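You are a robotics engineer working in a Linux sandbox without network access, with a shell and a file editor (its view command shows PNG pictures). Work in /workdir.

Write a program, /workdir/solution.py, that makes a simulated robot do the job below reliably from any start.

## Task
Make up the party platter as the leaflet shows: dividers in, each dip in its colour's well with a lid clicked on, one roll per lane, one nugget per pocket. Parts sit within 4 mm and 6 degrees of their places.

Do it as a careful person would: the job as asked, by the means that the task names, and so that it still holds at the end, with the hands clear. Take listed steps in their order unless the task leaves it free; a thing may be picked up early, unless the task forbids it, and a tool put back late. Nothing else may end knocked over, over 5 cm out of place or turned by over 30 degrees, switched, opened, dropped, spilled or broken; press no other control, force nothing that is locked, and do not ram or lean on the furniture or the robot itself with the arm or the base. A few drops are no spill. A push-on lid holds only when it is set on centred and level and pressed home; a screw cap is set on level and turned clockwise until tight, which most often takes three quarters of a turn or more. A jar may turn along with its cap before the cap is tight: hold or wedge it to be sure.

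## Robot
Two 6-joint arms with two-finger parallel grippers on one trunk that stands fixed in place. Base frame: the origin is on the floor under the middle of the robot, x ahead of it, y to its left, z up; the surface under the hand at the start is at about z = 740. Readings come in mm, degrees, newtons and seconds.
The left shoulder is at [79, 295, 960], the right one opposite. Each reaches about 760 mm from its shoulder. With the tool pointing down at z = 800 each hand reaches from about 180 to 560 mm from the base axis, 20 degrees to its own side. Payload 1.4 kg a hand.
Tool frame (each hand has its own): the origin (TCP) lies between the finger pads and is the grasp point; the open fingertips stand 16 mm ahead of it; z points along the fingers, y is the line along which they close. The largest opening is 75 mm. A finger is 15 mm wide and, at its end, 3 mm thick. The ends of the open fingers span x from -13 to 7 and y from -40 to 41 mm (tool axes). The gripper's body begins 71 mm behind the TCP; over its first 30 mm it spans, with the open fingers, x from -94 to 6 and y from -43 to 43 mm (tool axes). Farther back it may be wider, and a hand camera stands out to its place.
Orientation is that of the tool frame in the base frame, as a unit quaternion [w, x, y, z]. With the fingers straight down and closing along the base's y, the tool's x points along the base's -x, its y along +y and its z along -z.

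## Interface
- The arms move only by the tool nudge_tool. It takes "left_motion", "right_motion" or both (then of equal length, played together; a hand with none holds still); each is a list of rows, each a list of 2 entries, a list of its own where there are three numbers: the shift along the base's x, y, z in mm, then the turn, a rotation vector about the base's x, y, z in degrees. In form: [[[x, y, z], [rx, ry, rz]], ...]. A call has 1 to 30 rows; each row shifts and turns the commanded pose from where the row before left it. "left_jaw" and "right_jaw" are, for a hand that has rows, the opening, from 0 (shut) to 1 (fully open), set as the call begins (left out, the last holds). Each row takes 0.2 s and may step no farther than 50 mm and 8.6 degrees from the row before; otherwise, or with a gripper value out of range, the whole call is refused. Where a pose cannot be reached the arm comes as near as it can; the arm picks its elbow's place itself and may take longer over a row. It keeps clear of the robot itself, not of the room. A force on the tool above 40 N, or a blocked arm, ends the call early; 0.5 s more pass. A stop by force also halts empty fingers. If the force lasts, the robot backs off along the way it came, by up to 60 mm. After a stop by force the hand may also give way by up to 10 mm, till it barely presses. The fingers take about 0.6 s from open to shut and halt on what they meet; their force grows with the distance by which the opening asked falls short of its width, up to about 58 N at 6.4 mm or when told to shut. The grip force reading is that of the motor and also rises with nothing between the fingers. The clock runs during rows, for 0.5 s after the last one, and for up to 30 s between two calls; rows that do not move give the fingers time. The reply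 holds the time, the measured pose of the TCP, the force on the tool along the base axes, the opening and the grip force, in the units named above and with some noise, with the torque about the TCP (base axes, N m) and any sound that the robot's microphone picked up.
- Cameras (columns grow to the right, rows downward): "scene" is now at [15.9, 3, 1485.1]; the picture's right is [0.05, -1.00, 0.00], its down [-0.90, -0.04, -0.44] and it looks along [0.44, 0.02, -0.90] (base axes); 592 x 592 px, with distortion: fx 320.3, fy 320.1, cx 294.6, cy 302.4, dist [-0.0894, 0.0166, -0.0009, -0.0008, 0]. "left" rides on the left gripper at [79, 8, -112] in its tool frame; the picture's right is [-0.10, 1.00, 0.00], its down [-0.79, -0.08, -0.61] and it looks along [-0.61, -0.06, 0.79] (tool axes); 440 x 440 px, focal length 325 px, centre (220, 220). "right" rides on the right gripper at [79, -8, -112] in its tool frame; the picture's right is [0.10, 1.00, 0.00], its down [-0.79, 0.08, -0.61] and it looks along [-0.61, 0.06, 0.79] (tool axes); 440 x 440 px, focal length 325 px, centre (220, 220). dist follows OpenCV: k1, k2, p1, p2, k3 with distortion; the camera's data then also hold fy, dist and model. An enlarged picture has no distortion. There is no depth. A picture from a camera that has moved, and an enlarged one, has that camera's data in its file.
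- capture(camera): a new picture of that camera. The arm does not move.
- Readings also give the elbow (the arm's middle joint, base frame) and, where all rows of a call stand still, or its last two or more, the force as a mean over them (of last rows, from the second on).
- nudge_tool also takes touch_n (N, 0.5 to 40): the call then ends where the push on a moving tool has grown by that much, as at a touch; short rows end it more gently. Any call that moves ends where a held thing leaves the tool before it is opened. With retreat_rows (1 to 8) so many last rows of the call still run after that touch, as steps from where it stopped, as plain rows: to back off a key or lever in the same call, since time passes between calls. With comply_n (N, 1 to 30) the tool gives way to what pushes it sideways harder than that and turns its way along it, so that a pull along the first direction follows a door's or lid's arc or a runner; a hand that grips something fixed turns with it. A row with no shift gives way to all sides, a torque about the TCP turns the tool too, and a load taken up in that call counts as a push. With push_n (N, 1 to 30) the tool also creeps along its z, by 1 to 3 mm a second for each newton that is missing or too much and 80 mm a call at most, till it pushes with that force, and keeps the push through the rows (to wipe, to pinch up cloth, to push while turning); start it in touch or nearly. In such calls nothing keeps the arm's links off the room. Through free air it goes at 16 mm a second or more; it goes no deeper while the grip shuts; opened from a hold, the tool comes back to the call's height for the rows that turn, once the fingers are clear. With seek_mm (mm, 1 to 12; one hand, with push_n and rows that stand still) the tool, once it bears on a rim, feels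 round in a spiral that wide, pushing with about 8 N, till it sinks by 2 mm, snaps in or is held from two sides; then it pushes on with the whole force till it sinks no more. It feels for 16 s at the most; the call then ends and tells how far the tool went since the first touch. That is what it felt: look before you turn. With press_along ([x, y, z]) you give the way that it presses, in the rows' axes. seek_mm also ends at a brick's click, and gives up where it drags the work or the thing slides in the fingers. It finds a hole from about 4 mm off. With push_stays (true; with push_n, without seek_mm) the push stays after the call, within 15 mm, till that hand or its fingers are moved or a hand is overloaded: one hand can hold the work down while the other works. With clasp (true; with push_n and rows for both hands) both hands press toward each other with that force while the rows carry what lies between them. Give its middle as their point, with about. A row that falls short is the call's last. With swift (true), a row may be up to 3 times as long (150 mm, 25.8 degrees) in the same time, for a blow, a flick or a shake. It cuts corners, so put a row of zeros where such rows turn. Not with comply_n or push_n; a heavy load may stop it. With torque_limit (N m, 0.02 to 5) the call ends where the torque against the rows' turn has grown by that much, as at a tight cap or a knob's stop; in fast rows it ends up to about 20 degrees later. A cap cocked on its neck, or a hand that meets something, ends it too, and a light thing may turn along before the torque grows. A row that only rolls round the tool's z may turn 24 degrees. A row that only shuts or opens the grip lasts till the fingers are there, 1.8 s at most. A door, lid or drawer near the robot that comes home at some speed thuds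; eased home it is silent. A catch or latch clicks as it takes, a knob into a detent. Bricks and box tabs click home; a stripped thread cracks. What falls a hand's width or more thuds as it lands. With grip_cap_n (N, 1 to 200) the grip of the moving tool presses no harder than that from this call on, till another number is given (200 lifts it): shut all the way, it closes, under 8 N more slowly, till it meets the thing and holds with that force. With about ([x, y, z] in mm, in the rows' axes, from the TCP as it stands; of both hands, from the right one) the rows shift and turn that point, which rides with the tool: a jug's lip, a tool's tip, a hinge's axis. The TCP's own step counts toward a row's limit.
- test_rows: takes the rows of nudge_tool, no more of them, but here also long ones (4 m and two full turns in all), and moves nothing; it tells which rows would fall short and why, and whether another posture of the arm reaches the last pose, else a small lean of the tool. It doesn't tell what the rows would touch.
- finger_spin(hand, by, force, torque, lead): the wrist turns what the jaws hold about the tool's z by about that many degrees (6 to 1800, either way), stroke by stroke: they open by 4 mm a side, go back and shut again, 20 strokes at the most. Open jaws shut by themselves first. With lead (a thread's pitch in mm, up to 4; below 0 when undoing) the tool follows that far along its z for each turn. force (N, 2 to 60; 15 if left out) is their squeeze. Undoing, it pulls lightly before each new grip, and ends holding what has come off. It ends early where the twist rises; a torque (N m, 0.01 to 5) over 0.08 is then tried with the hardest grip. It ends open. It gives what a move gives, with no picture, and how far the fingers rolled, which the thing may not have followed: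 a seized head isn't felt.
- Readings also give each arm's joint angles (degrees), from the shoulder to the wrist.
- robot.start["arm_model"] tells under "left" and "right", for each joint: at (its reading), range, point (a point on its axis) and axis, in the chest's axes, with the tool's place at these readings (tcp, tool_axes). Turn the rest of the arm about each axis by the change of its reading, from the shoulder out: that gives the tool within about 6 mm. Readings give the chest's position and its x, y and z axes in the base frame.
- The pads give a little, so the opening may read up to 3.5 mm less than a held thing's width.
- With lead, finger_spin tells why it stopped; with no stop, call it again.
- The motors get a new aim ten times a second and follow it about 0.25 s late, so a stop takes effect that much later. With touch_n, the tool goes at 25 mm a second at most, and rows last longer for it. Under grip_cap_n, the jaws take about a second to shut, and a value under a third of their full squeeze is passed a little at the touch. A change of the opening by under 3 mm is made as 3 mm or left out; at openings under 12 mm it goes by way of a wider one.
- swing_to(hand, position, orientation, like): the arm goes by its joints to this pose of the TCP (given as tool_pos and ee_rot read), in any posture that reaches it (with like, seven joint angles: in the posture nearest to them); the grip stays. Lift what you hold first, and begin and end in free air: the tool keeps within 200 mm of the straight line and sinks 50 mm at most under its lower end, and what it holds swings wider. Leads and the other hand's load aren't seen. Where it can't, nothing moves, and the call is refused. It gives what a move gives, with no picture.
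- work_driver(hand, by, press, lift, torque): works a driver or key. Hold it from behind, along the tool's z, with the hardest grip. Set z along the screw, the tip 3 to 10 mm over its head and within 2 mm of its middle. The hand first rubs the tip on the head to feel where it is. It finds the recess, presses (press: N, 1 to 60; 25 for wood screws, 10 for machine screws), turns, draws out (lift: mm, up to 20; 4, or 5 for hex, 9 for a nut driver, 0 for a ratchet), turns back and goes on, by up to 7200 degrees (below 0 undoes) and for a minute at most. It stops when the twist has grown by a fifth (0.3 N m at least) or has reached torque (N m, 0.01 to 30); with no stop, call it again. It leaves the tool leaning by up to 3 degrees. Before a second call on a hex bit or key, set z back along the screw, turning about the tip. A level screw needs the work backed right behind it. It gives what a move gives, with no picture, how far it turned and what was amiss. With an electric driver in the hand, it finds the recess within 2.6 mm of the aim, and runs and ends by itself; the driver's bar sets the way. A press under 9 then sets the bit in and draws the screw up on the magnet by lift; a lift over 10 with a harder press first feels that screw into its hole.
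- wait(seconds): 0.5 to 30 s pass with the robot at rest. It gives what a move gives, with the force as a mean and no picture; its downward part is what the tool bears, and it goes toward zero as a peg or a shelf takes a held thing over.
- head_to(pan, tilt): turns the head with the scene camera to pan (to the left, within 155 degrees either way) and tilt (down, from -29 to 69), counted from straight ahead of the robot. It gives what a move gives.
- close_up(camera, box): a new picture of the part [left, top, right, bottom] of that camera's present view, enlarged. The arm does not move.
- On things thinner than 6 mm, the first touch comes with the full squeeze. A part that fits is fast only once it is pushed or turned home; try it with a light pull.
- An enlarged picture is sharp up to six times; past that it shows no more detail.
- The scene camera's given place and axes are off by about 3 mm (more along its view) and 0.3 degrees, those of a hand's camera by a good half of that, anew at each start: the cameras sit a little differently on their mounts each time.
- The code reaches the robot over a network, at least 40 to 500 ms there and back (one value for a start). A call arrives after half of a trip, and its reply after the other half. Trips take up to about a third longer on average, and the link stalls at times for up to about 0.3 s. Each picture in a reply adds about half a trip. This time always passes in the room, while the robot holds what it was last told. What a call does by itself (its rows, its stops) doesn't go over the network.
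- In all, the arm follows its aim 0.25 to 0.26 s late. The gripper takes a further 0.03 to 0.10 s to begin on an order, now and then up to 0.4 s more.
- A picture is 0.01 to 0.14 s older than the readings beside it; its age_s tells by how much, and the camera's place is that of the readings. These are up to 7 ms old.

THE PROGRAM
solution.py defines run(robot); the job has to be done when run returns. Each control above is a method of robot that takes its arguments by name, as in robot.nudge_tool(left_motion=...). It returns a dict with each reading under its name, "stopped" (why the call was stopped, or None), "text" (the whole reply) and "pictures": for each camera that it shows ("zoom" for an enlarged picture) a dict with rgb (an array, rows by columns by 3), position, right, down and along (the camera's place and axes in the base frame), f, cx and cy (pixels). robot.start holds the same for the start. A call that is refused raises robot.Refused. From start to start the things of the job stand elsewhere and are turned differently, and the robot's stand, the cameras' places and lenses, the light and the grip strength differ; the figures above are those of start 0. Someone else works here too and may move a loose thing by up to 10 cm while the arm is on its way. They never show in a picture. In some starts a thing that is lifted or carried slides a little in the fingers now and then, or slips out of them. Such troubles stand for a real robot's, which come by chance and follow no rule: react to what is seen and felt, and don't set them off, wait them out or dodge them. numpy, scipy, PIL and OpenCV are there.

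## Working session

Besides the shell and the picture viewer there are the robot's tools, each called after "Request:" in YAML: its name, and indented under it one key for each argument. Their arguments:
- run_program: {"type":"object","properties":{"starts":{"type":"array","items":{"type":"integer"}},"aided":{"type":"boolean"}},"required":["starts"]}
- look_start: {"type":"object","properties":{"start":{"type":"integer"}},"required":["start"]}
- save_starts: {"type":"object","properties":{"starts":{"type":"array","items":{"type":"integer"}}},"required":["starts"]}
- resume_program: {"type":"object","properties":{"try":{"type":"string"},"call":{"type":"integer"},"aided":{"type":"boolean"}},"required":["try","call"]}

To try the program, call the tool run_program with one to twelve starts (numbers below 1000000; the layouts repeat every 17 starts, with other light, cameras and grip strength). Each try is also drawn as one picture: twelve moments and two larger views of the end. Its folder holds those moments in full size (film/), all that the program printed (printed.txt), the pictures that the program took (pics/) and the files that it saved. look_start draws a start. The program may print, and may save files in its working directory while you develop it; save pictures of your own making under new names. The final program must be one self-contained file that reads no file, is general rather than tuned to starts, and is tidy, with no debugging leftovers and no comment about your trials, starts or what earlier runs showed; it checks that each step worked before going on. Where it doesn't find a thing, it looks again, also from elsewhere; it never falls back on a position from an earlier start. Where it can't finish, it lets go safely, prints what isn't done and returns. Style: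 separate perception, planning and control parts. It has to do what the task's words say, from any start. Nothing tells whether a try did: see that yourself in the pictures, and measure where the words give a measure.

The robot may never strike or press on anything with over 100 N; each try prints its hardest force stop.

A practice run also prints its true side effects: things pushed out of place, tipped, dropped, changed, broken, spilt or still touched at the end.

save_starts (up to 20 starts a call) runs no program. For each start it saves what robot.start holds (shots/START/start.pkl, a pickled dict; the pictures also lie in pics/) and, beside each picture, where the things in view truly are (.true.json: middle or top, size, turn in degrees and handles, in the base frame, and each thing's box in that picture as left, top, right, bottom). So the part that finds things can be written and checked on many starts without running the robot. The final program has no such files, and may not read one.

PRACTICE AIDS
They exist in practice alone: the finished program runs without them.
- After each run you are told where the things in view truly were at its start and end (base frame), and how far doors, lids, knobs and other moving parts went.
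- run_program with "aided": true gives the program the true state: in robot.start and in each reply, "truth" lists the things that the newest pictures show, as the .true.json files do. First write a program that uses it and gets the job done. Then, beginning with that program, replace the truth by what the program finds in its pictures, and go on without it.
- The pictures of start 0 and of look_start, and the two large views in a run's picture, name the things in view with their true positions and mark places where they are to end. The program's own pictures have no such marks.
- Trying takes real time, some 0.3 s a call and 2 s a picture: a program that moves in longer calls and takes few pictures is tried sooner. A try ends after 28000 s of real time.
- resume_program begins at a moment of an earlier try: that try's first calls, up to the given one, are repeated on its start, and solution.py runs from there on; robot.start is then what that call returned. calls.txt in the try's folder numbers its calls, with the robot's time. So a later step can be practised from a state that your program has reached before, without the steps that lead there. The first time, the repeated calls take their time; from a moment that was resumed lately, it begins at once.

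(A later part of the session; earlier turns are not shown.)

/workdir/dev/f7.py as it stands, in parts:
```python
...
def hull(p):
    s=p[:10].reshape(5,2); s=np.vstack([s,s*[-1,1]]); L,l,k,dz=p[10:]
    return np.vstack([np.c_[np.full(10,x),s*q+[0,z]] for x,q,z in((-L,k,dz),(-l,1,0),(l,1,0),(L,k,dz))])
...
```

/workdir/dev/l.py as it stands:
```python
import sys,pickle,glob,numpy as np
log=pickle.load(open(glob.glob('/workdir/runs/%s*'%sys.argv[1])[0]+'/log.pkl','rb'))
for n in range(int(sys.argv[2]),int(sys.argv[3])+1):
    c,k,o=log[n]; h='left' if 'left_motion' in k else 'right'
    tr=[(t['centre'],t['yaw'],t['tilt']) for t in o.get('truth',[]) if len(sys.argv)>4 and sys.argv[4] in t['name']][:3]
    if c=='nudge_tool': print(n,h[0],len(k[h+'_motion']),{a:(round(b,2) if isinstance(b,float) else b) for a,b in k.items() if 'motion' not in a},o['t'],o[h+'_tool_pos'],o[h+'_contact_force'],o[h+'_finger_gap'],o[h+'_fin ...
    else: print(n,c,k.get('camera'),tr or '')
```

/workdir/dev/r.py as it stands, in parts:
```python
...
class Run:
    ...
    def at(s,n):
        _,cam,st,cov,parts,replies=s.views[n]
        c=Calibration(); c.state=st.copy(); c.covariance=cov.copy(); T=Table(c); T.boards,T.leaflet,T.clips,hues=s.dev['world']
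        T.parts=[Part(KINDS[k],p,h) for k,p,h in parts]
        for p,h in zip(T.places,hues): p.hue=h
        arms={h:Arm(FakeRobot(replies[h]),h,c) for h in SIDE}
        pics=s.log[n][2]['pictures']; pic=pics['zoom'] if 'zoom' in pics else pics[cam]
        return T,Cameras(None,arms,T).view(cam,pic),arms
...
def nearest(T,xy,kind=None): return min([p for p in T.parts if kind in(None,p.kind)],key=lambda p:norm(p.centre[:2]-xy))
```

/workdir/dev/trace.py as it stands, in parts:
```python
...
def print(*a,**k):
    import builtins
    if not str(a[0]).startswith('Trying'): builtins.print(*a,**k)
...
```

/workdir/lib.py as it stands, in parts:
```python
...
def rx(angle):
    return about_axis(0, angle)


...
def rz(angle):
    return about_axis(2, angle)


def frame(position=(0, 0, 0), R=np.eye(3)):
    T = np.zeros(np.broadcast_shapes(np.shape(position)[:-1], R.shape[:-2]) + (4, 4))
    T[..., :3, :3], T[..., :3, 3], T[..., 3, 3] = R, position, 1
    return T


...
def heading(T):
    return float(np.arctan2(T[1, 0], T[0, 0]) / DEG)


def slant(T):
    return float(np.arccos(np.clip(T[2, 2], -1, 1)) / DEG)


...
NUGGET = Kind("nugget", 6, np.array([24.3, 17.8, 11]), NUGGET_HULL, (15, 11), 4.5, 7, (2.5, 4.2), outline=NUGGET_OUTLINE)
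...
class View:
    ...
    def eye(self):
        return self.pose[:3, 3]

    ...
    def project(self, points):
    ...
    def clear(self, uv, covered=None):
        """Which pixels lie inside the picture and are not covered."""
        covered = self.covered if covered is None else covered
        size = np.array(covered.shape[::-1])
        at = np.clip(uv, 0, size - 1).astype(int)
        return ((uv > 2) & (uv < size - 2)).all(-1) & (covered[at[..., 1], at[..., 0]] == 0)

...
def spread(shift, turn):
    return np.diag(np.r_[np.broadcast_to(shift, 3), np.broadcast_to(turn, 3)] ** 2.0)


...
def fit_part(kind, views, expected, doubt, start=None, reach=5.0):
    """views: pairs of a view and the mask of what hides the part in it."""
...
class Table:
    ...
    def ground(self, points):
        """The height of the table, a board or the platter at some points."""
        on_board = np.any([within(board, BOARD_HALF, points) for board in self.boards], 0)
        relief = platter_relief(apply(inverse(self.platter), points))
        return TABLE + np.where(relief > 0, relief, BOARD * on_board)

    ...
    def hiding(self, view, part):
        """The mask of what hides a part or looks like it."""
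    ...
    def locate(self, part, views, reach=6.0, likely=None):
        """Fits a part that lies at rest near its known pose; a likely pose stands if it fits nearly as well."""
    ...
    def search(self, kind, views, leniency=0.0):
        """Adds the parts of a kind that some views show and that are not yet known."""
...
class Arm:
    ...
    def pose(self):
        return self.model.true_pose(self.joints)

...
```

```bash
cd /workdir; cat dev/v.py; sed -n '/#722/,/#756/p' runs/028_start39/out.txt | cut -c1-200; python3 dev/l.py 028_start39 730 736 | cut -c1-260; cd dev; python3 v.py 028_start39 nugget 724,188,289 736,191,276 739,191,276 742,191,276 748,191,276 754,191,276
```

```text
from r import *
# python3 v.py RUN kind n n n ... : crops of the highest/nearest part of a kind with its model
R=Run(sys.argv[1]); kind=KINDS[sys.argv[2]]; ims=[]
for a in sys.argv[3:]:
    n,*xy=map(int,a.split(',')); n=min(k for k in R.views if k>=n); T,v,arms=R.at(n); ok=T.sight(v)
    p=nearest(T,np.array(xy),kind) if xy else max(T.parts_of(kind),key=lambda p:p.centre[2])
    ims.append(crop(v,p.centre,part_edges(v,kind,p.pose),T.hiding(v,p),max(kind.half[0]*1.25,60),360)); cv2.putText(ims[-1],'%d %s'%(n,v.camera),(5,20),0,.6,(255,255,0),2)
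mont(ims,min(len(ims),5),'a')
  put #722 (70, 71) [-0.5  0.4  0.0] [ 0.6  0.8] ERR [-0.8  0.9  0.0] yaw 0 tilt 0
#722 t1724 MOVE l nugget(188,289)->(263,-29) c10.9 y75 t-20 l0 a0 g49/64/58
  seen #724 [ 1.5  1.2  0.3  0.3 -0.2 -0.7] (71, 73) ERR [-1.7  0.4 -0.0] yaw 1 tilt 0
  down #732 8 miss [ 0.2 -0.2  0.6 -0.0 -0.3 -0.1] 
  shut 46.5 8.3
#734 SETBACK the left arm was stopped: stopped in row 13 (left hand): the held thing left the tool; the commanded pose is now the measured one (71, 73)
  held #736 [ 0.5 -0.6 -0.2 -0.0  0.0  0.0] ('nugget', 9, 53) platter (127, 132) 
#740 survey [2, 3, 3, 6, 6]
#740 t1764 MOVE l nugget(191,276)->(325,300)* c8.5 y-150 t-20 l0 a0 g40/55/49
#742 SETBACK the nugget is not where it was (43, 72)
#746 survey [2, 3, 3, 6, 6]
#746 t1780 MOVE l nugget(191,279)->(200,337)* c16.2 y60 t-45 l-46 a0 g0/0/0
#748 SETBACK the nugget is not where it was (37, 75)
#752 survey [2, 3, 3, 6, 6]
#752 t1795 MOVE l nugget(191,279)->(212,254)* c16.5 y120 t-45 l56 a0 g0/0/0
  seen #754 [  -3.7   -3.1    0.5   54.5   10.6 -163.0] (46, 72) ERR [-7.6 -2.0 -5.9] yaw 10 tilt 60
#754 t1804 MOVE l nugget(187,275)->(325,300)* c10.3 y-150 t-20 l-7 a0 g39/55/49
#756 SETBACK the nugget is not where it was (36, 67)
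730 l 4 {} 1744.8 [196.2, 289.6, 783.3] [-1.6, -0.2, 1.0] 64.0 0.1   
731 l 4 {} 1746.5 [195.0, 290.0, 779.8] [0.4, -0.2, 0.7] 64.0 0.0   
732 l 4 {} 1748.1 [194.3, 289.5, 777.0] [-0.4, 0.4, 0.1] 64.0 0.1   
733 l 9 {'grip_cap_n': 4.5, 'left_jaw': 0.0} 1752.1 [193.7, 289.5, 776.3] [-1.2, -0.2, -0.1] 46.5 8.3   
734 l 13 {} 1756.0 [215.8, 287.2, 829.2] [0.2, 0.1, -0.5] 33.2 0.1  stopped in row 13 (left hand): the held thing left the tool; the comma 
735 l 10 {} 1758.8 [215.7, 287.2, 829.2] [-0.4, 0.4, 0.0] 0.0 45.7   
736 capture left 
```

View /workdir/tmp/a.png

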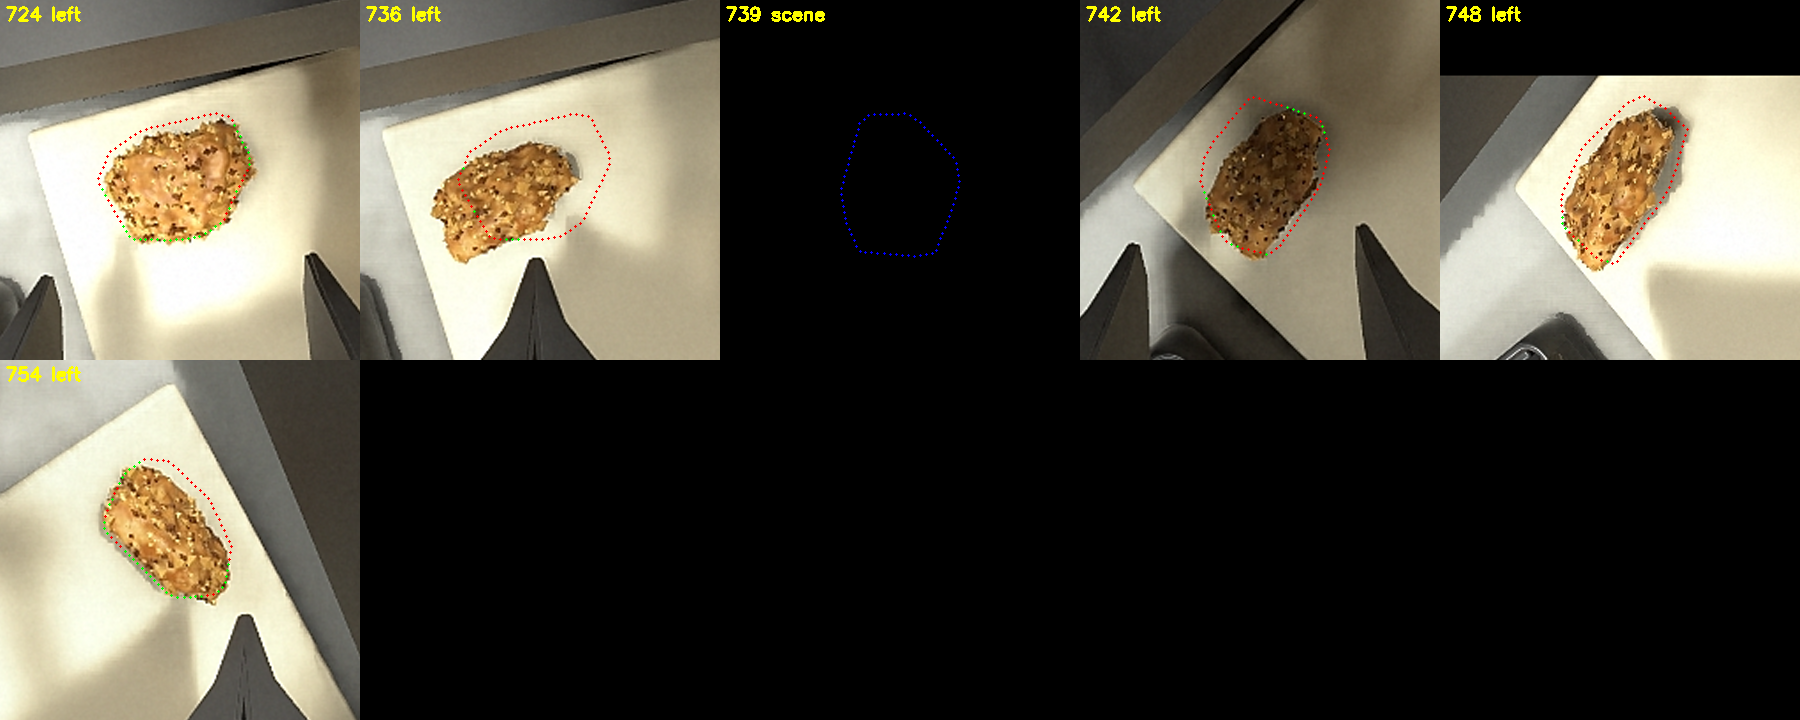

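```bash
cd /workdir; cat > dev/slips.py <<'E'
import glob,sys,re,collections
C=collections.Counter()
for run in sys.argv[1:]:
  for d in sorted(glob.glob('/workdir/runs/%s*'%run)):
    m=None
    try: f=open(d+'/out.txt')
    except: continue
    for l in f:
        if 'MOVE' in l: m=re.search(r'MOVE (\w) (\w+).* y(\S+) t(\S+) l(\S+) a(\S+) g(\d+)/(\d+)/(\d+)',l); ml=l.strip()
        if not m: continue
        key=m[2]+('-skew' if m[2]=='nugget' and abs((int(m[3])+90)%180-90)>20 else '')
        if l.startswith('  shut'): C[key]+=1; sh=l.strip()
        if 'SETBACK' in l and ('left the tool' in l or 'slipped' in l or 'missed' in l): print(d[14:],ml[:90],sh,l[:50].strip()); C[key+' slip']+=1
print(C)
E
python3 dev/slips.py 020 021 022 023 024 025 026 027; python3 dev/slips.py 028 | grep -v " roll("
```

```text
024_start1 #667 t1521 MOVE l nugget(748,228)->(325,250)* c22.9 y-45 t52 l-14 a0 g48/57/57 shut 0.0 3.5 #680 SETBACK the fingers missed the nugget (61, 68
024_start1 #693 t1583 MOVE l nugget(758,232)->(350,250)* c27.2 y-30 t52 l-20 a0 g43/53/53 shut 0.0 38.8 #705 SETBACK the fingers missed the nugget (42, 48
025_start1 #119 t266 MOVE r dip(477,-246)->(330,-14) c0.0 y0 t0 l0 a0 g51/66/60 shut 49.6 9.8 #132 SETBACK the right arm was stopped: stopped in
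025_start1 #683 t1597 MOVE l nugget(678,243)->(330,-92) c8.8 y-60 t42 l0 a0 g50/65/55 shut 34.2 8.2 #696 SETBACK the left arm was stopped: stopped in
025_start5 #653 t1398 MOVE l nugget(562,335)->(263,-30) c10.2 y-90 t0 l-14 a0 g47/63/53 shut 42.0 4.5 #667 SETBACK the left arm was stopped: stopped in
025_start5 #682 t1466 MOVE l nugget(568,331)->(264,-31) c11.8 y-90 t0 l-14 a0 g47/53/53 shut 28.3 11.7 #698 SETBACK the fingers missed the nugget (51, 51
025_start5 #705 t1523 MOVE l nugget(577,328)->(325,275)* c14.9 y-90 t-10 l-14 a0 g47/57/57 shut 36.8 3.0 #720 SETBACK the fingers missed the nugget (44, 44
025_start6 #789 t1674 MOVE l nugget(185,331)->(342,-33) c7.9 y60 t-20 l0 a0 g47/62/56 shut 43.7 2.9 #806 SETBACK the left arm was stopped: stopped in
025_start9 #600 t1277 MOVE r dip(518,-247)->(400,-15) c0.1 y-90 t0 l0 a0 g51/66/60 shut 0.0 0.1 #613 SETBACK the fingers missed the dip (46, 49)
026_starta #1103 t2801 MOVE l nugget(643,329)->(325,250)* c10.8 y180 t-10 l14 a0 g34/43/43 shut 0.0 44.9 #1114 SETBACK the fingers missed the nugget (71, 7
027_start19 #126 t310 MOVE r dip(197,-185)->(428,33) c0.3 y0 t0 l0 a0 g51/66/60 shut 24.2 8.0 #142 SETBACK the fingers missed the dip (63, 91)
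027_start23 #300 t629 MOVE r lid(189,-313)->(268,49) c1.9 y0 t-20 l0 a0 g57/72/62 shut 0.0 1.5 #312 SETBACK the fingers missed the lid (96, 102)
027_start24 #776 t1638 MOVE r nugget(467,-132)->(461,-133) c3.7 y0 t0 l0 a0 g35/45/45 shut 22.8 2.8 #788 SETBACK the fingers missed the nugget (63, 71
027_start27 #817 t1916 MOVE l nugget(631,368)->(325,275)* c30.2 y135 t52 l-20 a0 g44/60/50 shut 37.7 4.6 #829 SETBACK the left arm was stopped: stopped in
027_start34 #830 t1744 MOVE l nugget(624,236)->(325,200)* c9.6 y180 t10 l-14 a0 g36/51/45 shut 35.8 7.4 #842 SETBACK the left arm was stopped: stopped in
027_start34 #847 t1785 MOVE l nugget(636,229)->(325,200)* c11.3 y180 t10 l-20 a0 g35/44/40 shut 23.2 8.7 #860 SETBACK the fingers missed the nugget (70, 71
027_start34 #865 t1826 MOVE l nugget(640,227)->(325,200)* c11.7 y180 t10 l-20 a0 g35/50/40 shut 0.0 28.0 #878 SETBACK the fingers missed the nugget (69, 70
Counter({'nugget': 303, 'roll': 239, 'dip': 101, 'lid': 97, 'divider': 70, 'nugget-skew': 21, 'nugget-skew slip': 8, 'nugget slip': 5, 'dip slip': 3, 'lid slip': 1})
028_start39 #722 t1724 MOVE l nugget(188,289)->(263,-29) c10.9 y75 t-20 l0 a0 g49/64/58 shut 46.5 8.3 #734 SETBACK the left arm was stopped: stopped in
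028_start44 #330 t659 MOVE r lid(517,-287)->(371,34) c0.5 y-60 t0 l0 a0 g56/72/62 shut 56.4 12.0 #346 SETBACK the right arm was stopped: stopped in
Counter({'roll slip': 73, 'roll': 61, 'nugget': 37, 'dip': 26, 'lid': 25, 'divider': 16, 'nugget-skew': 1, 'nugget-skew slip': 1, 'lid slip': 1})
```

```bash
cd /workdir/dev; cat > e1.py <<'E'
from r import *
R=Run('028_start39')
def edge(self,kind,pose,angle):
    Rm=rz(heading(pose))@rx(angle); g=self.ground(pose[:3,3][None])[0]
    return frame((*pose[:2,3],g-(kind.hull@Rm[2]).min()),Rm),np.kron(np.eye(2),rz(heading(pose)))@spread([5,5,1.5],[12,5,9])@np.kron(np.eye(2),rz(heading(pose))).T
tr=[t for _,_,o in R.log[754:755] for t in o.get('truth',[]) if 'nugget' in t['name'] and t['centre'][0]<220]; print(tr)
for n in (724,736,738,739,740,742,748,754,756):
    if n not in R.views: continue
    T,v,arms=R.at(n); p=nearest(T,np.array([191,276]),NUGGET)
    if not v.clear(v.project(p.corners)).any(): continue
    masks=[(v,T.hiding(v,p))]; f=T.locate(p,[v],9); print(n,v.camera,'now',f.matched,f.visible,f.pose[:3,3].round(1),round(slant(f.pose)))
    for turn in (0,180):
      for a in (-120,-90,-60,60,90,120,180):
        first=fit_part(NUGGET,masks,*edge(T,NUGGET,p.pose@frame(R=rz(turn)),a),reach=9)
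        f=fit_part(NUGGET,masks,*edge(T,NUGGET,first.pose,a),first.pose,4.5)
        if f.share>.68: print('   ',turn,a,f.matched,f.visible,'%.2f'%f.share,f.pose[:3,3].round(1),round(slant(f.pose)),round(heading(f.pose)))
E
python3 e1.py
```

```text
[{'name': 'golden nugget', 'centre': [195.0, 278.0, 765.0], 'size': [49.0, 36.0, 22.0], 'yaw': -74.0, 'tilt': 60, 'foot_top_z': [743.0, 786.0]}]
724 left now 71 73 [ 190.3  290.4  759.0] 0
    0 -60 64 71 0.90 [ 190.7  290.5  763.5] 24 -79
    0 60 64 73 0.88 [ 190.0  290.8  764.4] 22 -79
    0 90 58 72 0.81 [ 189.5  290.8  765.0] 31 -77
    180 90 47 69 0.68 [ 191.1  288.8  765.5] 129 104
    180 120 49 70 0.70 [ 191.1  289.0  765.1] 131 104
736 left now 39 65 [ 197.2  279.1  759.0] 0
    0 -90 47 67 0.70 [ 191.6  278.8  765.7] 120 -72
    0 60 58 68 0.85 [ 192.9  278.2  764.7] 56 -77
    0 90 56 67 0.84 [ 192.8  278.3  765.3] 57 -76
    0 120 51 66 0.77 [ 192.2  276.8  765.3] 122 -69
    180 -120 46 63 0.73 [ 191.7  275.0  765.6] 85 112
    180 -90 46 64 0.72 [ 191.4  275.1  766.3] 82 111
    180 180 50 71 0.70 [ 195.1  276.7  758.9] 135 100
738 scene now 70 70 [341.0 -28.9 757.0] 1
    0 -120 56 69 0.81 [335.0 -27.1 763.4] 139 -164
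    0 -60 70 70 1.00 [338.8 -29.0 762.0] 15 -177
    0 60 71 71 1.00 [338.1 -28.7 763.0] 8 -178
    0 90 61 69 0.88 [338.4 -27.7 763.7] 36 -174
    0 180 54 70 0.77 [338.3 -28.5 757.0] 167 -171
    180 -120 56 64 0.88 [332.3 -28.2 763.5] 143 -7
    180 -90 51 66 0.77 [334.6 -25.9 764.2] 53 16
    180 -60 51 67 0.76 [335.1 -27.5 762.0] 46 21
    180 60 51 67 0.76 [336.5 -28.0 763.0] 32 -5
    180 90 48 69 0.70 [334.4 -30.3 763.7] 134 13
    180 120 53 70 0.76 [335.5 -29.3 763.2] 148 6
    180 180 53 70 0.76 [337.0 -29.0 757.1] 178 6
740 scene now 10 10 [340.5 -29.5 757.0] 0
    0 180 11 12 0.92 [345.5 -29.3 757.1] 178 -171
    180 180 10 12 0.83 [341.6 -30.0 757.0] 179 8
742 left now 43 72 [ 196.7  279.4  759.0] 0
    0 -90 46 64 0.72 [ 191.1  275.3  766.2] 79 111
    0 -60 50 66 0.76 [ 190.9  276.0  764.1] 67 106
    0 90 45 66 0.68 [ 194.0  278.3  765.1] 113 106
    0 120 46 66 0.70 [ 194.0  278.3  764.7] 116 106
    0 180 50 71 0.70 [ 194.7  277.7  758.7] 136 98
    180 -90 46 65 0.71 [ 195.3  273.3  766.4] 79 -75
    180 60 60 68 0.88 [ 192.6  278.8  764.6] 55 -77
    180 90 59 68 0.87 [ 192.6  278.9  765.2] 56 -77
    180 120 50 66 0.76 [ 191.8  277.5  765.2] 122 -70
748 left now 37 75 [ 197.7  278.6  759.0] 0
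    0 60 61 69 0.88 [ 192.3  277.6  764.8] 56 -73
    0 180 49 70 0.70 [ 191.2  277.2  758.6] 133 -74
    180 -120 53 67 0.79 [ 193.1  277.0  765.1] 88 112
    180 -90 56 67 0.84 [ 193.1  277.5  765.8] 85 112
    180 -60 57 67 0.85 [ 191.4  276.6  763.9] 65 112
    180 90 50 67 0.75 [ 194.3  274.8  765.6] 87 104
754 left now 46 72 [ 187.4  276.0  759.1] 0
    0 -120 51 69 0.74 [ 193.9  275.2  764.7] 128 -71
    0 -90 46 65 0.71 [ 197.0  274.5  765.8] 84 -84
    0 60 58 66 0.88 [ 194.3  277.9  764.8] 55 -78
    0 180 54 70 0.77 [ 192.7  276.7  758.9] 129 -72
    180 -120 49 67 0.73 [ 196.9  270.9  765.3] 105 103
    180 -90 48 66 0.73 [ 196.8  270.9  766.1] 93 107
    180 -60 50 66 0.76 [ 194.0  272.3  763.9] 72 107
    180 90 47 64 0.73 [ 195.7  275.8  765.7] 89 101
    180 120 49 67 0.73 [ 196.8  274.7  764.4] 124 108
756 left now 36 67 [ 191.6  273.4  757.4] 49
    0 -120 49 67 0.73 [ 194.6  276.7  765.2] 111 108
    0 -90 51 64 0.80 [ 191.5  275.9  766.1] 76 110
    0 -60 50 64 0.78 [ 191.1  275.5  764.0] 69 110
    0 90 48 63 0.76 [ 194.4  273.9  766.0] 81 104
    180 -120 47 68 0.69 [ 191.6  279.9  765.0] 119 -72
    180 -90 45 65 0.69 [ 195.0  275.5  766.3] 87 -75
    180 60 56 67 0.84 [ 193.0  278.3  764.6] 54 -78
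    180 90 47 66 0.71 [ 192.1  276.7  765.6] 110 -69
    180 120 48 66 0.73 [ 192.0  276.6  765.2] 111 -69
```

```bash
cd /workdir; for r in 024 025 026 027 028; do for d in runs/${r}_*; do awk -v d=$(basename $d) '/MOVE/{m=""} /MOVE . nugget/ && !/ y-?(0|15|165|180) / && !/g0\/0/ {m=$0; printf "\n%s %s",d,$0} m&&/^  shut/{printf " | %s",$0} m&&/^  held/{printf " |%s",substr($0,8,45)} m&&/SETBACK/{printf " SETBACK"}' $d/out.txt; done; done | cut -c1-220; echo; cat src/70_room*
```

```text
024_start0 #664 t1410 MOVE l nugget(623,236)->(272,-94) c8.1 y90 t30 l0 a0 g48/58/58 |   shut 46.8 6.0 |#679 [ 0.9 -0.2 -0.1 -1.7  1.6  0.0] ('nugget
024_start1 #664 t1508 MOVE l nugget(749,225)->(350,250)* c21.2 y-45 t52 l-7 a0 g48/64/58
024_start1 #667 t1521 MOVE l nugget(748,228)->(325,250)* c22.9 y-45 t52 l-14 a0 g48/57/57 |   shut 0.0 3.5 SETBACK
024_start1 #686 t1562 MOVE l nugget(759,227)->(350,250)* c27.2 y-30 t52 l-20 a0 g43/53/53
024_start1 #691 t1578 MOVE l nugget(755,228)->(350,250)* c25.0 y-30 t52 l-14 a0 g44/53/53
024_start1 #693 t1583 MOVE l nugget(758,232)->(350,250)* c27.2 y-30 t52 l-20 a0 g43/53/53 |   shut 0.0 38.8 SETBACK
024_start3 #1392 t2892 MOVE r nugget(200,171)->(287,-151) c6.9 y90 t0 l0 a0 g48/64/58 SETBACK
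024_start3 #1402 t2983 MOVE r nugget(199,169)->(287,-151) c7.1 y90 t0 l0 a0 g48/64/58 SETBACK
024_start3 #1410 t3005 MOVE r nugget(199,169)->(287,-151) c7.0 y90 t0 l0 a0 g48/64/58 SETBACK
024_start3 #1418 t3028 MOVE r nugget(199,169)->(287,-151) c7.2 y90 t0 l0 a0 g48/64/58 SETBACK
024_start3 #1426 t3049 MOVE r nugget(199,169)->(287,-151) c7.8 y90 t0 l0 a0 g48/64/58 SETBACK
024_start3 #1434 t3072 MOVE r nugget(199,169)->(287,-151) c7.2 y90 t0 l0 a0 g48/64/58 |   shut 46.5 7.1 |#1450 [-0.5  0.6  0.2 -1.2  1.8  0.7] ('nugge
024_start4 #703 t1645 MOVE l nugget(193,305)->(325,300)* c7.5 y30 t-20 l0 a0 g40/55/49 |   shut 39.5 4.7 |#717 [ 1.7  1.4  0.7 -0.2  0.4 -1.4] ('nugget
025_start0 #863 t1808 MOVE l nugget(623,237)->(271,-93) c8.2 y90 t36 l0 a0 g48/64/58 |   shut 47.0 4.4 |#879 [ 2.0 -0.1 -0.3 -2.0  1.2  1.2] ('nugget
025_start1 #683 t1597 MOVE l nugget(678,243)->(330,-92) c8.8 y-60 t42 l0 a0 g50/65/55 SETBACK
025_start2 #606 t1258 MOVE l nugget(201,269)->(349,-44) c6.2 y45 t-10 l0 a0 g42/57/47
025_start2 #608 t1265 MOVE l nugget(198,271)->(349,-44) c6.8 y60 t-20 l7 a0 g46/62/52 |   shut 43.9 4.1 |#622 [ 1.7  3.7 -0.3 -0.2  0.2  0.2] ('nugget
025_start5 #626 t1333 MOVE l nugget(191,288)->(341,-29) c7.4 y60 t-20 l0 a0 g47/62/56 |   shut 42.8 7.5 |#640 [ 1.0  2.8 -0.3  0.7 -0.9 -2.5] ('nugget
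025_start5 #653 t1398 MOVE l nugget(562,335)->(263,-30) c10.2 y-90 t0 l-14 a0 g47/63/53 |   shut 42.0 4.5 SETBACK |#669 [ 0.4  0.9 -0.2 -0.0  0.1 -0.1] ('nugget
025_start5 #682 t1466 MOVE l nugget(568,331)->(264,-31) c11.8 y-90 t0 l-14 a0 g47/53/53 |   shut 28.3 11.7 SETBACK
025_start5 #705 t1523 MOVE l nugget(577,328)->(325,275)* c14.9 y-90 t-10 l-14 a0 g47/57/57 |   shut 36.8 3.0 SETBACK
025_start5 #725 t1573 MOVE l nugget(576,331)->(264,-31) c11.8 y-90 t0 l-14 a0 g47/53/53
025_start5 #730 t1592 MOVE l nugget(580,328)->(375,275)* c15.5 y135 t52 l0 a0 g48/57/57 |   shut 45.4 6.3 |#748 [-0.0  0.4 -0.2  2.0 -1.2  2.3] ('nugget
025_start6 #789 t1674 MOVE l nugget(185,331)->(342,-33) c7.9 y60 t-20 l0 a0 g47/62/56 |   shut 43.7 2.9 |#804 [ 2.2  4.3 -0.2  0.9 -0.6 -1.9] ('nugget SETBACK |#808 [ 1.8 -1.7  5.3 -0.4  1.0 -8.0] ('nugget
026_start5 #595 t1292 MOVE l nugget(190,288)->(342,-29) c10.5 y45 t-20 l0 a0 g42/57/47 |   shut 41.6 3.1 |#611 [-0.4  3.5 -0.4 -0.7 -0.3 -0.4] ('nugget
026_start5 #648 t1433 MOVE l nugget(559,339)->(325,275)* c10.8 y-30 t-30 l7 a0 g42/57/51 |   shut 35.7 6.5 |#662 [ 5.5 -0.7  0.9 -0.2 -0.6 10.8] ('nugget
026_starta #701 t1655 MOVE l nugget(630,365)->(449,-44) c12.1 y-90 t30 l0 a0 g48/64/58 SETBACK
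026_starta #754 t1804 MOVE l nugget(631,364)->(449,-44) c12.4 y-90 t36 l0 a0 g48/64/58 SETBACK
026_starta #803 t1966 MOVE l nugget(632,296)->(449,-44) c13.1 y-75 t30 l0 a0 g48/64/54 SETBACK
026_starta #831 t2054 MOVE l nugget(631,299)->(449,-44) c13.5 y90 t30 l0 a0 g48/64/58 SETBACK
026_starta #943 t2297 MOVE l nugget(636,300)->(371,-44) c11.1 y45 t36 l0 a0 g42/51/47 SETBACK
026_starta #989 t2476 MOVE l nugget(637,300)->(371,-44) c11.5 y45 t36 l0 a0 g42/51/47 SETBACK
026_starta #1011 t2536 MOVE l nugget(636,300)->(371,-44) c11.2 y45 t36 l0 a0 g42/51/47 SETBACK
026_starte #684 t1618 MOVE l nugget(191,337)->(281,22) c10.5 y90 t-20 l0 a0 g48/64/58 |   shut 46.6 6.4 |#700 [ 0.2 -0.5 -0.6 -0.1  0.4  1.4] ('nugget
027_start19 #638 t1463 MOVE l nugget(198,268)->(350,-44) c9.0 y45 t-20 l0 a0 g42/57/51 |   shut 41.2 3.4 |#654 [ 0.9  3.2  0.2  1.0 -1.1 -0.6] ('nugget
027_start19 #664 t1583 MOVE l nugget(626,312)->(325,250)* c10.5 y30 t-30 l0 a0 g40/55/49 |   shut 39.8 3.6 SETBACK |#680 [ 1.9  1.8  0.2 -0.1 -0.8 -1.5] ('nugget |#686 [ 0.3  0.3  0.5 -1.0  0.2 -0.4] ('nugget
027_start20 #738 t1565 MOVE l nugget(198,168)->(325,225)* c10.5 y45 t-20 l0 a0 g42/57/51 |   shut 41.2 8.0 |#752 [ 1.5  1.6  0.4 -0.2  1.5 -1.7] ('nugget
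027_start27 #676 t1520 MOVE l nugget(631,367)->(325,275)* c19.1 y90 t49 l0 a0 g48/64/58
027_start27 #796 t1824 MOVE l nugget(631,366)->(325,275)* c20.8 y105 t52 l-7 a0 g48/63/57
027_start27 #801 t1844 MOVE l nugget(631,368)->(325,275)* c23.3 y105 t52 l0 a0 g48/64/58
027_start27 #805 t1862 MOVE l nugget(631,368)->(325,275)* c25.8 y105 t52 l-7 a0 g48/57/57
027_start27 #809 t1881 MOVE l nugget(631,368)->(325,275)* c22.9 y105 t52 l0 a0 g48/64/58
027_start27 #813 t1898 MOVE l nugget(631,367)->(325,275)* c23.7 y105 t52 l0 a0 g48/64/58
027_start27 #817 t1916 MOVE l nugget(631,368)->(325,275)* c30.2 y135 t52 l-20 a0 g44/60/50 |   shut 37.7 4.6 SETBACK |#831 [13.3 -4.0  2.5 16.8  2.5  4.5] ('nugget
027_start27 #836 t1960 MOVE l nugget(632,364)->(325,275)* c18.3 y90 t46 l0 a0 g48/64/58
027_start27 #840 t1981 MOVE l nugget(632,365)->(325,275)* c19.6 y105 t52 l0 a0 g48/64/58 |   shut 47.1 3.5 |#856 [  3.1   1.0   0.3   2.5   1.3 -17.3] ('
028_start39 #722 t1724 MOVE l nugget(188,289)->(263,-29) c10.9 y75 t-20 l0 a0 g49/64/58 |   shut 46.5 8.3 SETBACK |#736 [ 0.5 -0.6 -0.2 -0.0  0.0  0.0] ('nugget
028_start39 #740 t1764 MOVE l nugget(191,276)->(325,300)* c8.5 y-150 t-20 l0 a0 g40/55/49 SETBACK
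028_start39 #754 t1804 MOVE l nugget(187,275)->(325,300)* c10.3 y-150 t-20 l-7 a0 g39/55/49 SETBACK
028_start39 #760 t1818 MOVE l nugget(191,276)->(325,300)* c8.9 y-150 t-20 l0 a0 g40/55/49 SETBACK
028_start39 #774 t1853 MOVE l nugget(191,276)->(325,275)* c9.0 y-150 t-20 l0 a0 g40/55/49 SETBACK
028_start39 #824 t1979 MOVE l nugget(187,277)->(263,-30) c11.9 y-105 t-20 l0 a0 g49/64/58 SETBACK
028_start39 #838 t2015 MOVE l nugget(187,276)->(325,300)* c10.8 y-150 t-30 l0 a0 g40/55/49 SETBACK
028_start39 #852 t2053 MOVE l nugget(187,277)->(263,-30) c11.1 y-105 t-20 l0 a0 g49/64/58 SETBACK
028_start39 #858 t2065 MOVE l nugget(191,276)->(325,300)* c9.0 y-150 t-20 l0 a0 g40/55/49 SETBACK

# ======================================================================================
# Planning: where a hand fits
# ======================================================================================

CARRY_HEIGHT = TABLE + 60      # above everything that lies on the table
HALF_TABLE = 640.0             # the hands stay within this much to either side of the middle between the boards


def finger_points(shut, opened):
    """Points on both fingers, from the pads at one opening to the backs at a wider one."""
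    points = []
    for z in (16, 13, 9, 4, -2, -9, -17, -26, -38, -52, -66):
        back = np.interp(z, (-70, -25, 2, 14, 16), (-70, -42, -16, -7, -4))
        front = np.interp(z, (11, 16), (8, 5))
        thickness = np.interp(z, (-66, -53, -30, -5, 11, 16), (24, 22, 13, 4.6, 3, 2))
        xs = np.linspace(back, front, 5)
        points += [(x, side * y, z) for x in xs for side in (-1, 1) for y in (shut / 2 + 1, opened / 2 + thickness)]
    return np.array(points)


CAMERA_POINTS = np.vstack([lathe((15, -21), (26, -5), (24, 12)), [(0, 0, -26)]])[:, ::-1] * [-1, 1, 1] + [86, 0, -129]
BODY_POINTS = np.vstack([surface((-98, -52, -104), (10, 52, -68), 14), CAMERA_POINTS,
                         lathe((38, -125), (55, -150), (75, -175), (70, -220)) - [WRIST_TO_TCP[0], 0, 0]])


def hand_points(shut, opened):
    return np.vstack([finger_points(shut, opened), BODY_POINTS])


def guarded_points(gap):
    """The edges of the boxes around a hand that the robot keeps clear of its own body."""
    boxes = [((-9, 7), gap / 2 + 3.3, (-20, 16)), ((-52, 6.5), gap / 2 + 13.8, (-51, -22)),
             ((-85, 6), gap / 2 + 24, (-68, -51)), ((-94, 6), 43, (-101, -71))]
    edges = [combinations(xs, (-y, y), np.linspace(*zs, 7)).T for xs, y, zs in boxes]
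    return np.vstack(edges + [CAMERA_POINTS])


def strain(model, tools, gap):
    """How awkward some tool poses are for an arm; infinite where it cannot take them."""
    q = model.rough_joints(tools)
    slack = np.nan_to_num(np.minimum(q - JOINT_LOW, JOINT_HIGH - q), nan=-1)
    stretch = 6 * ramp(np.nan_to_num(q[..., 2]), 62, JOINT_LOW[2]) ** 2
    cost = np.where(slack.min(-1) > 0, (ramp(slack, 14, 0) ** 2).sum(-1) + stretch, np.inf)
    near = np.isfinite(cost) & (tools[..., 0, 3] < PLATE_HIGH[0] + 200)
    points = apply(forward(model.hand, q[near]), guarded_points(gap))
    from_plate = np.linalg.norm(np.maximum(np.maximum(PLATE_LOW - points, points - PLATE_HIGH), 0), axis=-1)
    from_arm = np.linalg.norm((points - shoulder(model.hand))[..., :2], axis=-1) - 62
    room = np.minimum(from_plate, from_arm).min(-1, initial=np.inf)
    cost[near] += np.where(room > 7.5, ramp(room, 20, 7.5) ** 2, np.inf)
    return cost


class Room:
    """A map of how high things reach, in cells of one mm."""
    LOW, HIGH = np.array([60, -760]), np.array([1000, 760])

    def __init__(self, table, without=None):
        self.cells = np.full(self.HIGH - self.LOW, TABLE, np.float32)
        self.widened = {}
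        for board in table.boards:
            self.add(apply(board, box((*-BOARD_HALF, 0), (*BOARD_HALF, BOARD))))
        middle = np.mean([board[1, 3] for board in table.boards])
        for side in (-1, 1):
            self.fence(middle + side * HALF_TABLE, side)
        for clip in table.clips:
            self.add(apply(clip, CLIP_RAIL))
        self.add_relief(table.platter, block([*PLATTER_HALF, 0]), platter_relief)
        self.add_relief(table.leaflet, LEAFLET, lambda points: np.interp(points[..., 0], *LEAFLET[:3, ::2].T, 0, 0)
                        * (abs(points[..., 1]) < LEAFLET[:, 1].max()))
        for part in table.parts:
            if part is not without:
                self.add(part.corners)

    def window(self, points):
        low, high = (np.clip(v[:2], self.LOW, self.HIGH).astype(int) for v in (points.min(0) - 2, points.max(0) + 3))
        (a, b), (c, d) = low - self.LOW, high - self.LOW
        return self.cells[a:c, b:d], low, high

    def add(self, corners):
        cells, low, _ = self.window(corners)
        if cells.size:
            body = np.zeros(cells.shape, np.float32)
            outline = cv2.convexHull((corners[:, 1::-1] - low[::-1]).astype(np.float32))[:, 0]
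            fill(body, outline, float(corners[:, 2].max()))
            np.maximum(cells, body, out=cells)

    def fence(self, y, side):
        """Bars everything to one side of a line."""
        self.cells[:, (np.arange(self.LOW[1], self.HIGH[1]) - y) * side > 0] = 2 * TABLE

    def add_relief(self, pose, corners, relief):
        cells, low, high = self.window(apply(pose, corners))
        points = apply(inverse(pose), ground_grid(low + 0.5, high, TABLE, 1))
        np.maximum(cells, TABLE + relief(points).astype(np.float32), out=cells)

    def height(self, points, margin):
        """The highest thing within a margin of each point."""
        if margin not in self.widened:
            disc = cv2.getStructuringElement(cv2.MORPH_ELLIPSE if margin < 6 else cv2.MORPH_RECT, (2 * margin + 1,) * 2)
            self.widened[margin] = cv2.dilate(self.cells, disc)
        at = (np.clip(points[..., :2], self.LOW, self.HIGH - 1) - self.LOW).astype(int)
        return self.widened[margin][at[..., 0], at[..., 1]]

    def clearance(self, poses, points, margin):
        """How far a body stays above everything, at each of some poses."""
        points = apply(poses, points)
        return (points[..., 2] - self.height(points, margin)).min(-1)


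def way_out(tool):
    """The line along which open fingers come and go: upward, clear of the plate, and along their pads."""
    closing = tool[..., :3, 1]
    wish = UP + [0.6, 0, 0] * ramp(apply(tool, [[0, 0, FINGER_TIP]])[..., 0] - PLATE_HIGH[0], 45, 20)
    return unit(wish - closing * (closing * wish).sum(-1, keepdims=True))


def hovering(tool, foot):
    """The pose on the way out at which a part's foot has risen to the carrying height."""
    way = way_out(tool)
    return shifted(tool, way * np.maximum(CARRY_HEIGHT - foot, 30) / way[..., 2:])


def route(model, room, start, end, points, gap):
    """Joint angles that lead from one posture to another with the hand's points in free air."""
    ends = model.rough_pose(np.array([start, end]))
    count = int(max(norm(difference(*ends)[:3]) / 22, abs(end - start).max() / 5)) + 3
    t = np.linspace(0, 1, count)[:, None]
    direct = model.rough_pose(start + (end - start) * t)
    lowest = apply(direct, points)[..., 2].min(1, keepdims=True)
    floor, bulge = min(lowest[0, 0], lowest[-1, 0]), np.minimum(1.4 * np.sin(np.pi * t), 1)
    inward = (shoulder(model.hand) + [290, 0, 0] - direct[:, :3, 3]) * [1, 1, 0]
    for rise, pull in ((0, 0), (0, 0.15), (35, 0), (35, 0.3), (90, 0), (90, 0.4), (90, 0.8), (160, 0.8)):
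        tools = shifted(direct, UP * np.maximum(floor + rise * bulge - lowest, 0) + pull * bulge * inward)
        if np.isfinite(strain(model, tools[1:-1], gap)).all():
            clearance = room.clearance(tools, points, 12)
            if clearance.min() >= min(6, clearance[0], clearance[-1]):
                return model.rough_joints(tools)[1:]
    return None


def lookout(model, room, target, yaw, tilt=0.0, distance=280.0):
    """A tool pose, as near to the wish as may be, from which the hand's camera sees a point past the fingers."""
    turn, nod, lean, farther = combinations(range(-60, 61, 10), range(-40, 31, 10), (-20, 0, 20), (-0.25, 0, 0.25, 0.5))
    R = pointing(yaw + turn, tilt + nod, lean)
    ahead = model.mount[:3, 3] + np.outer(distance * (1 + farther), model.mount[:3, :3] @ [0, -0.17, 1])
    tools = frame(target - (R @ ahead[..., None])[..., 0], R)
    cost = (turn / 30) ** 2 + (nod / 25) ** 2 + (lean / 20) ** 2 + (farther / 0.25) ** 2 + 2 * strain(model, tools, FULL_GAP)
    points = hand_points(FULL_GAP, FULL_GAP)
    cost[(room.clearance(tools, points, 25) < 20) | (apply(tools, points)[..., 2].min(1) < CARRY_HEIGHT)] = np.inf
    return tools[cost.argmin()] if np.isfinite(cost.min()) else None
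```

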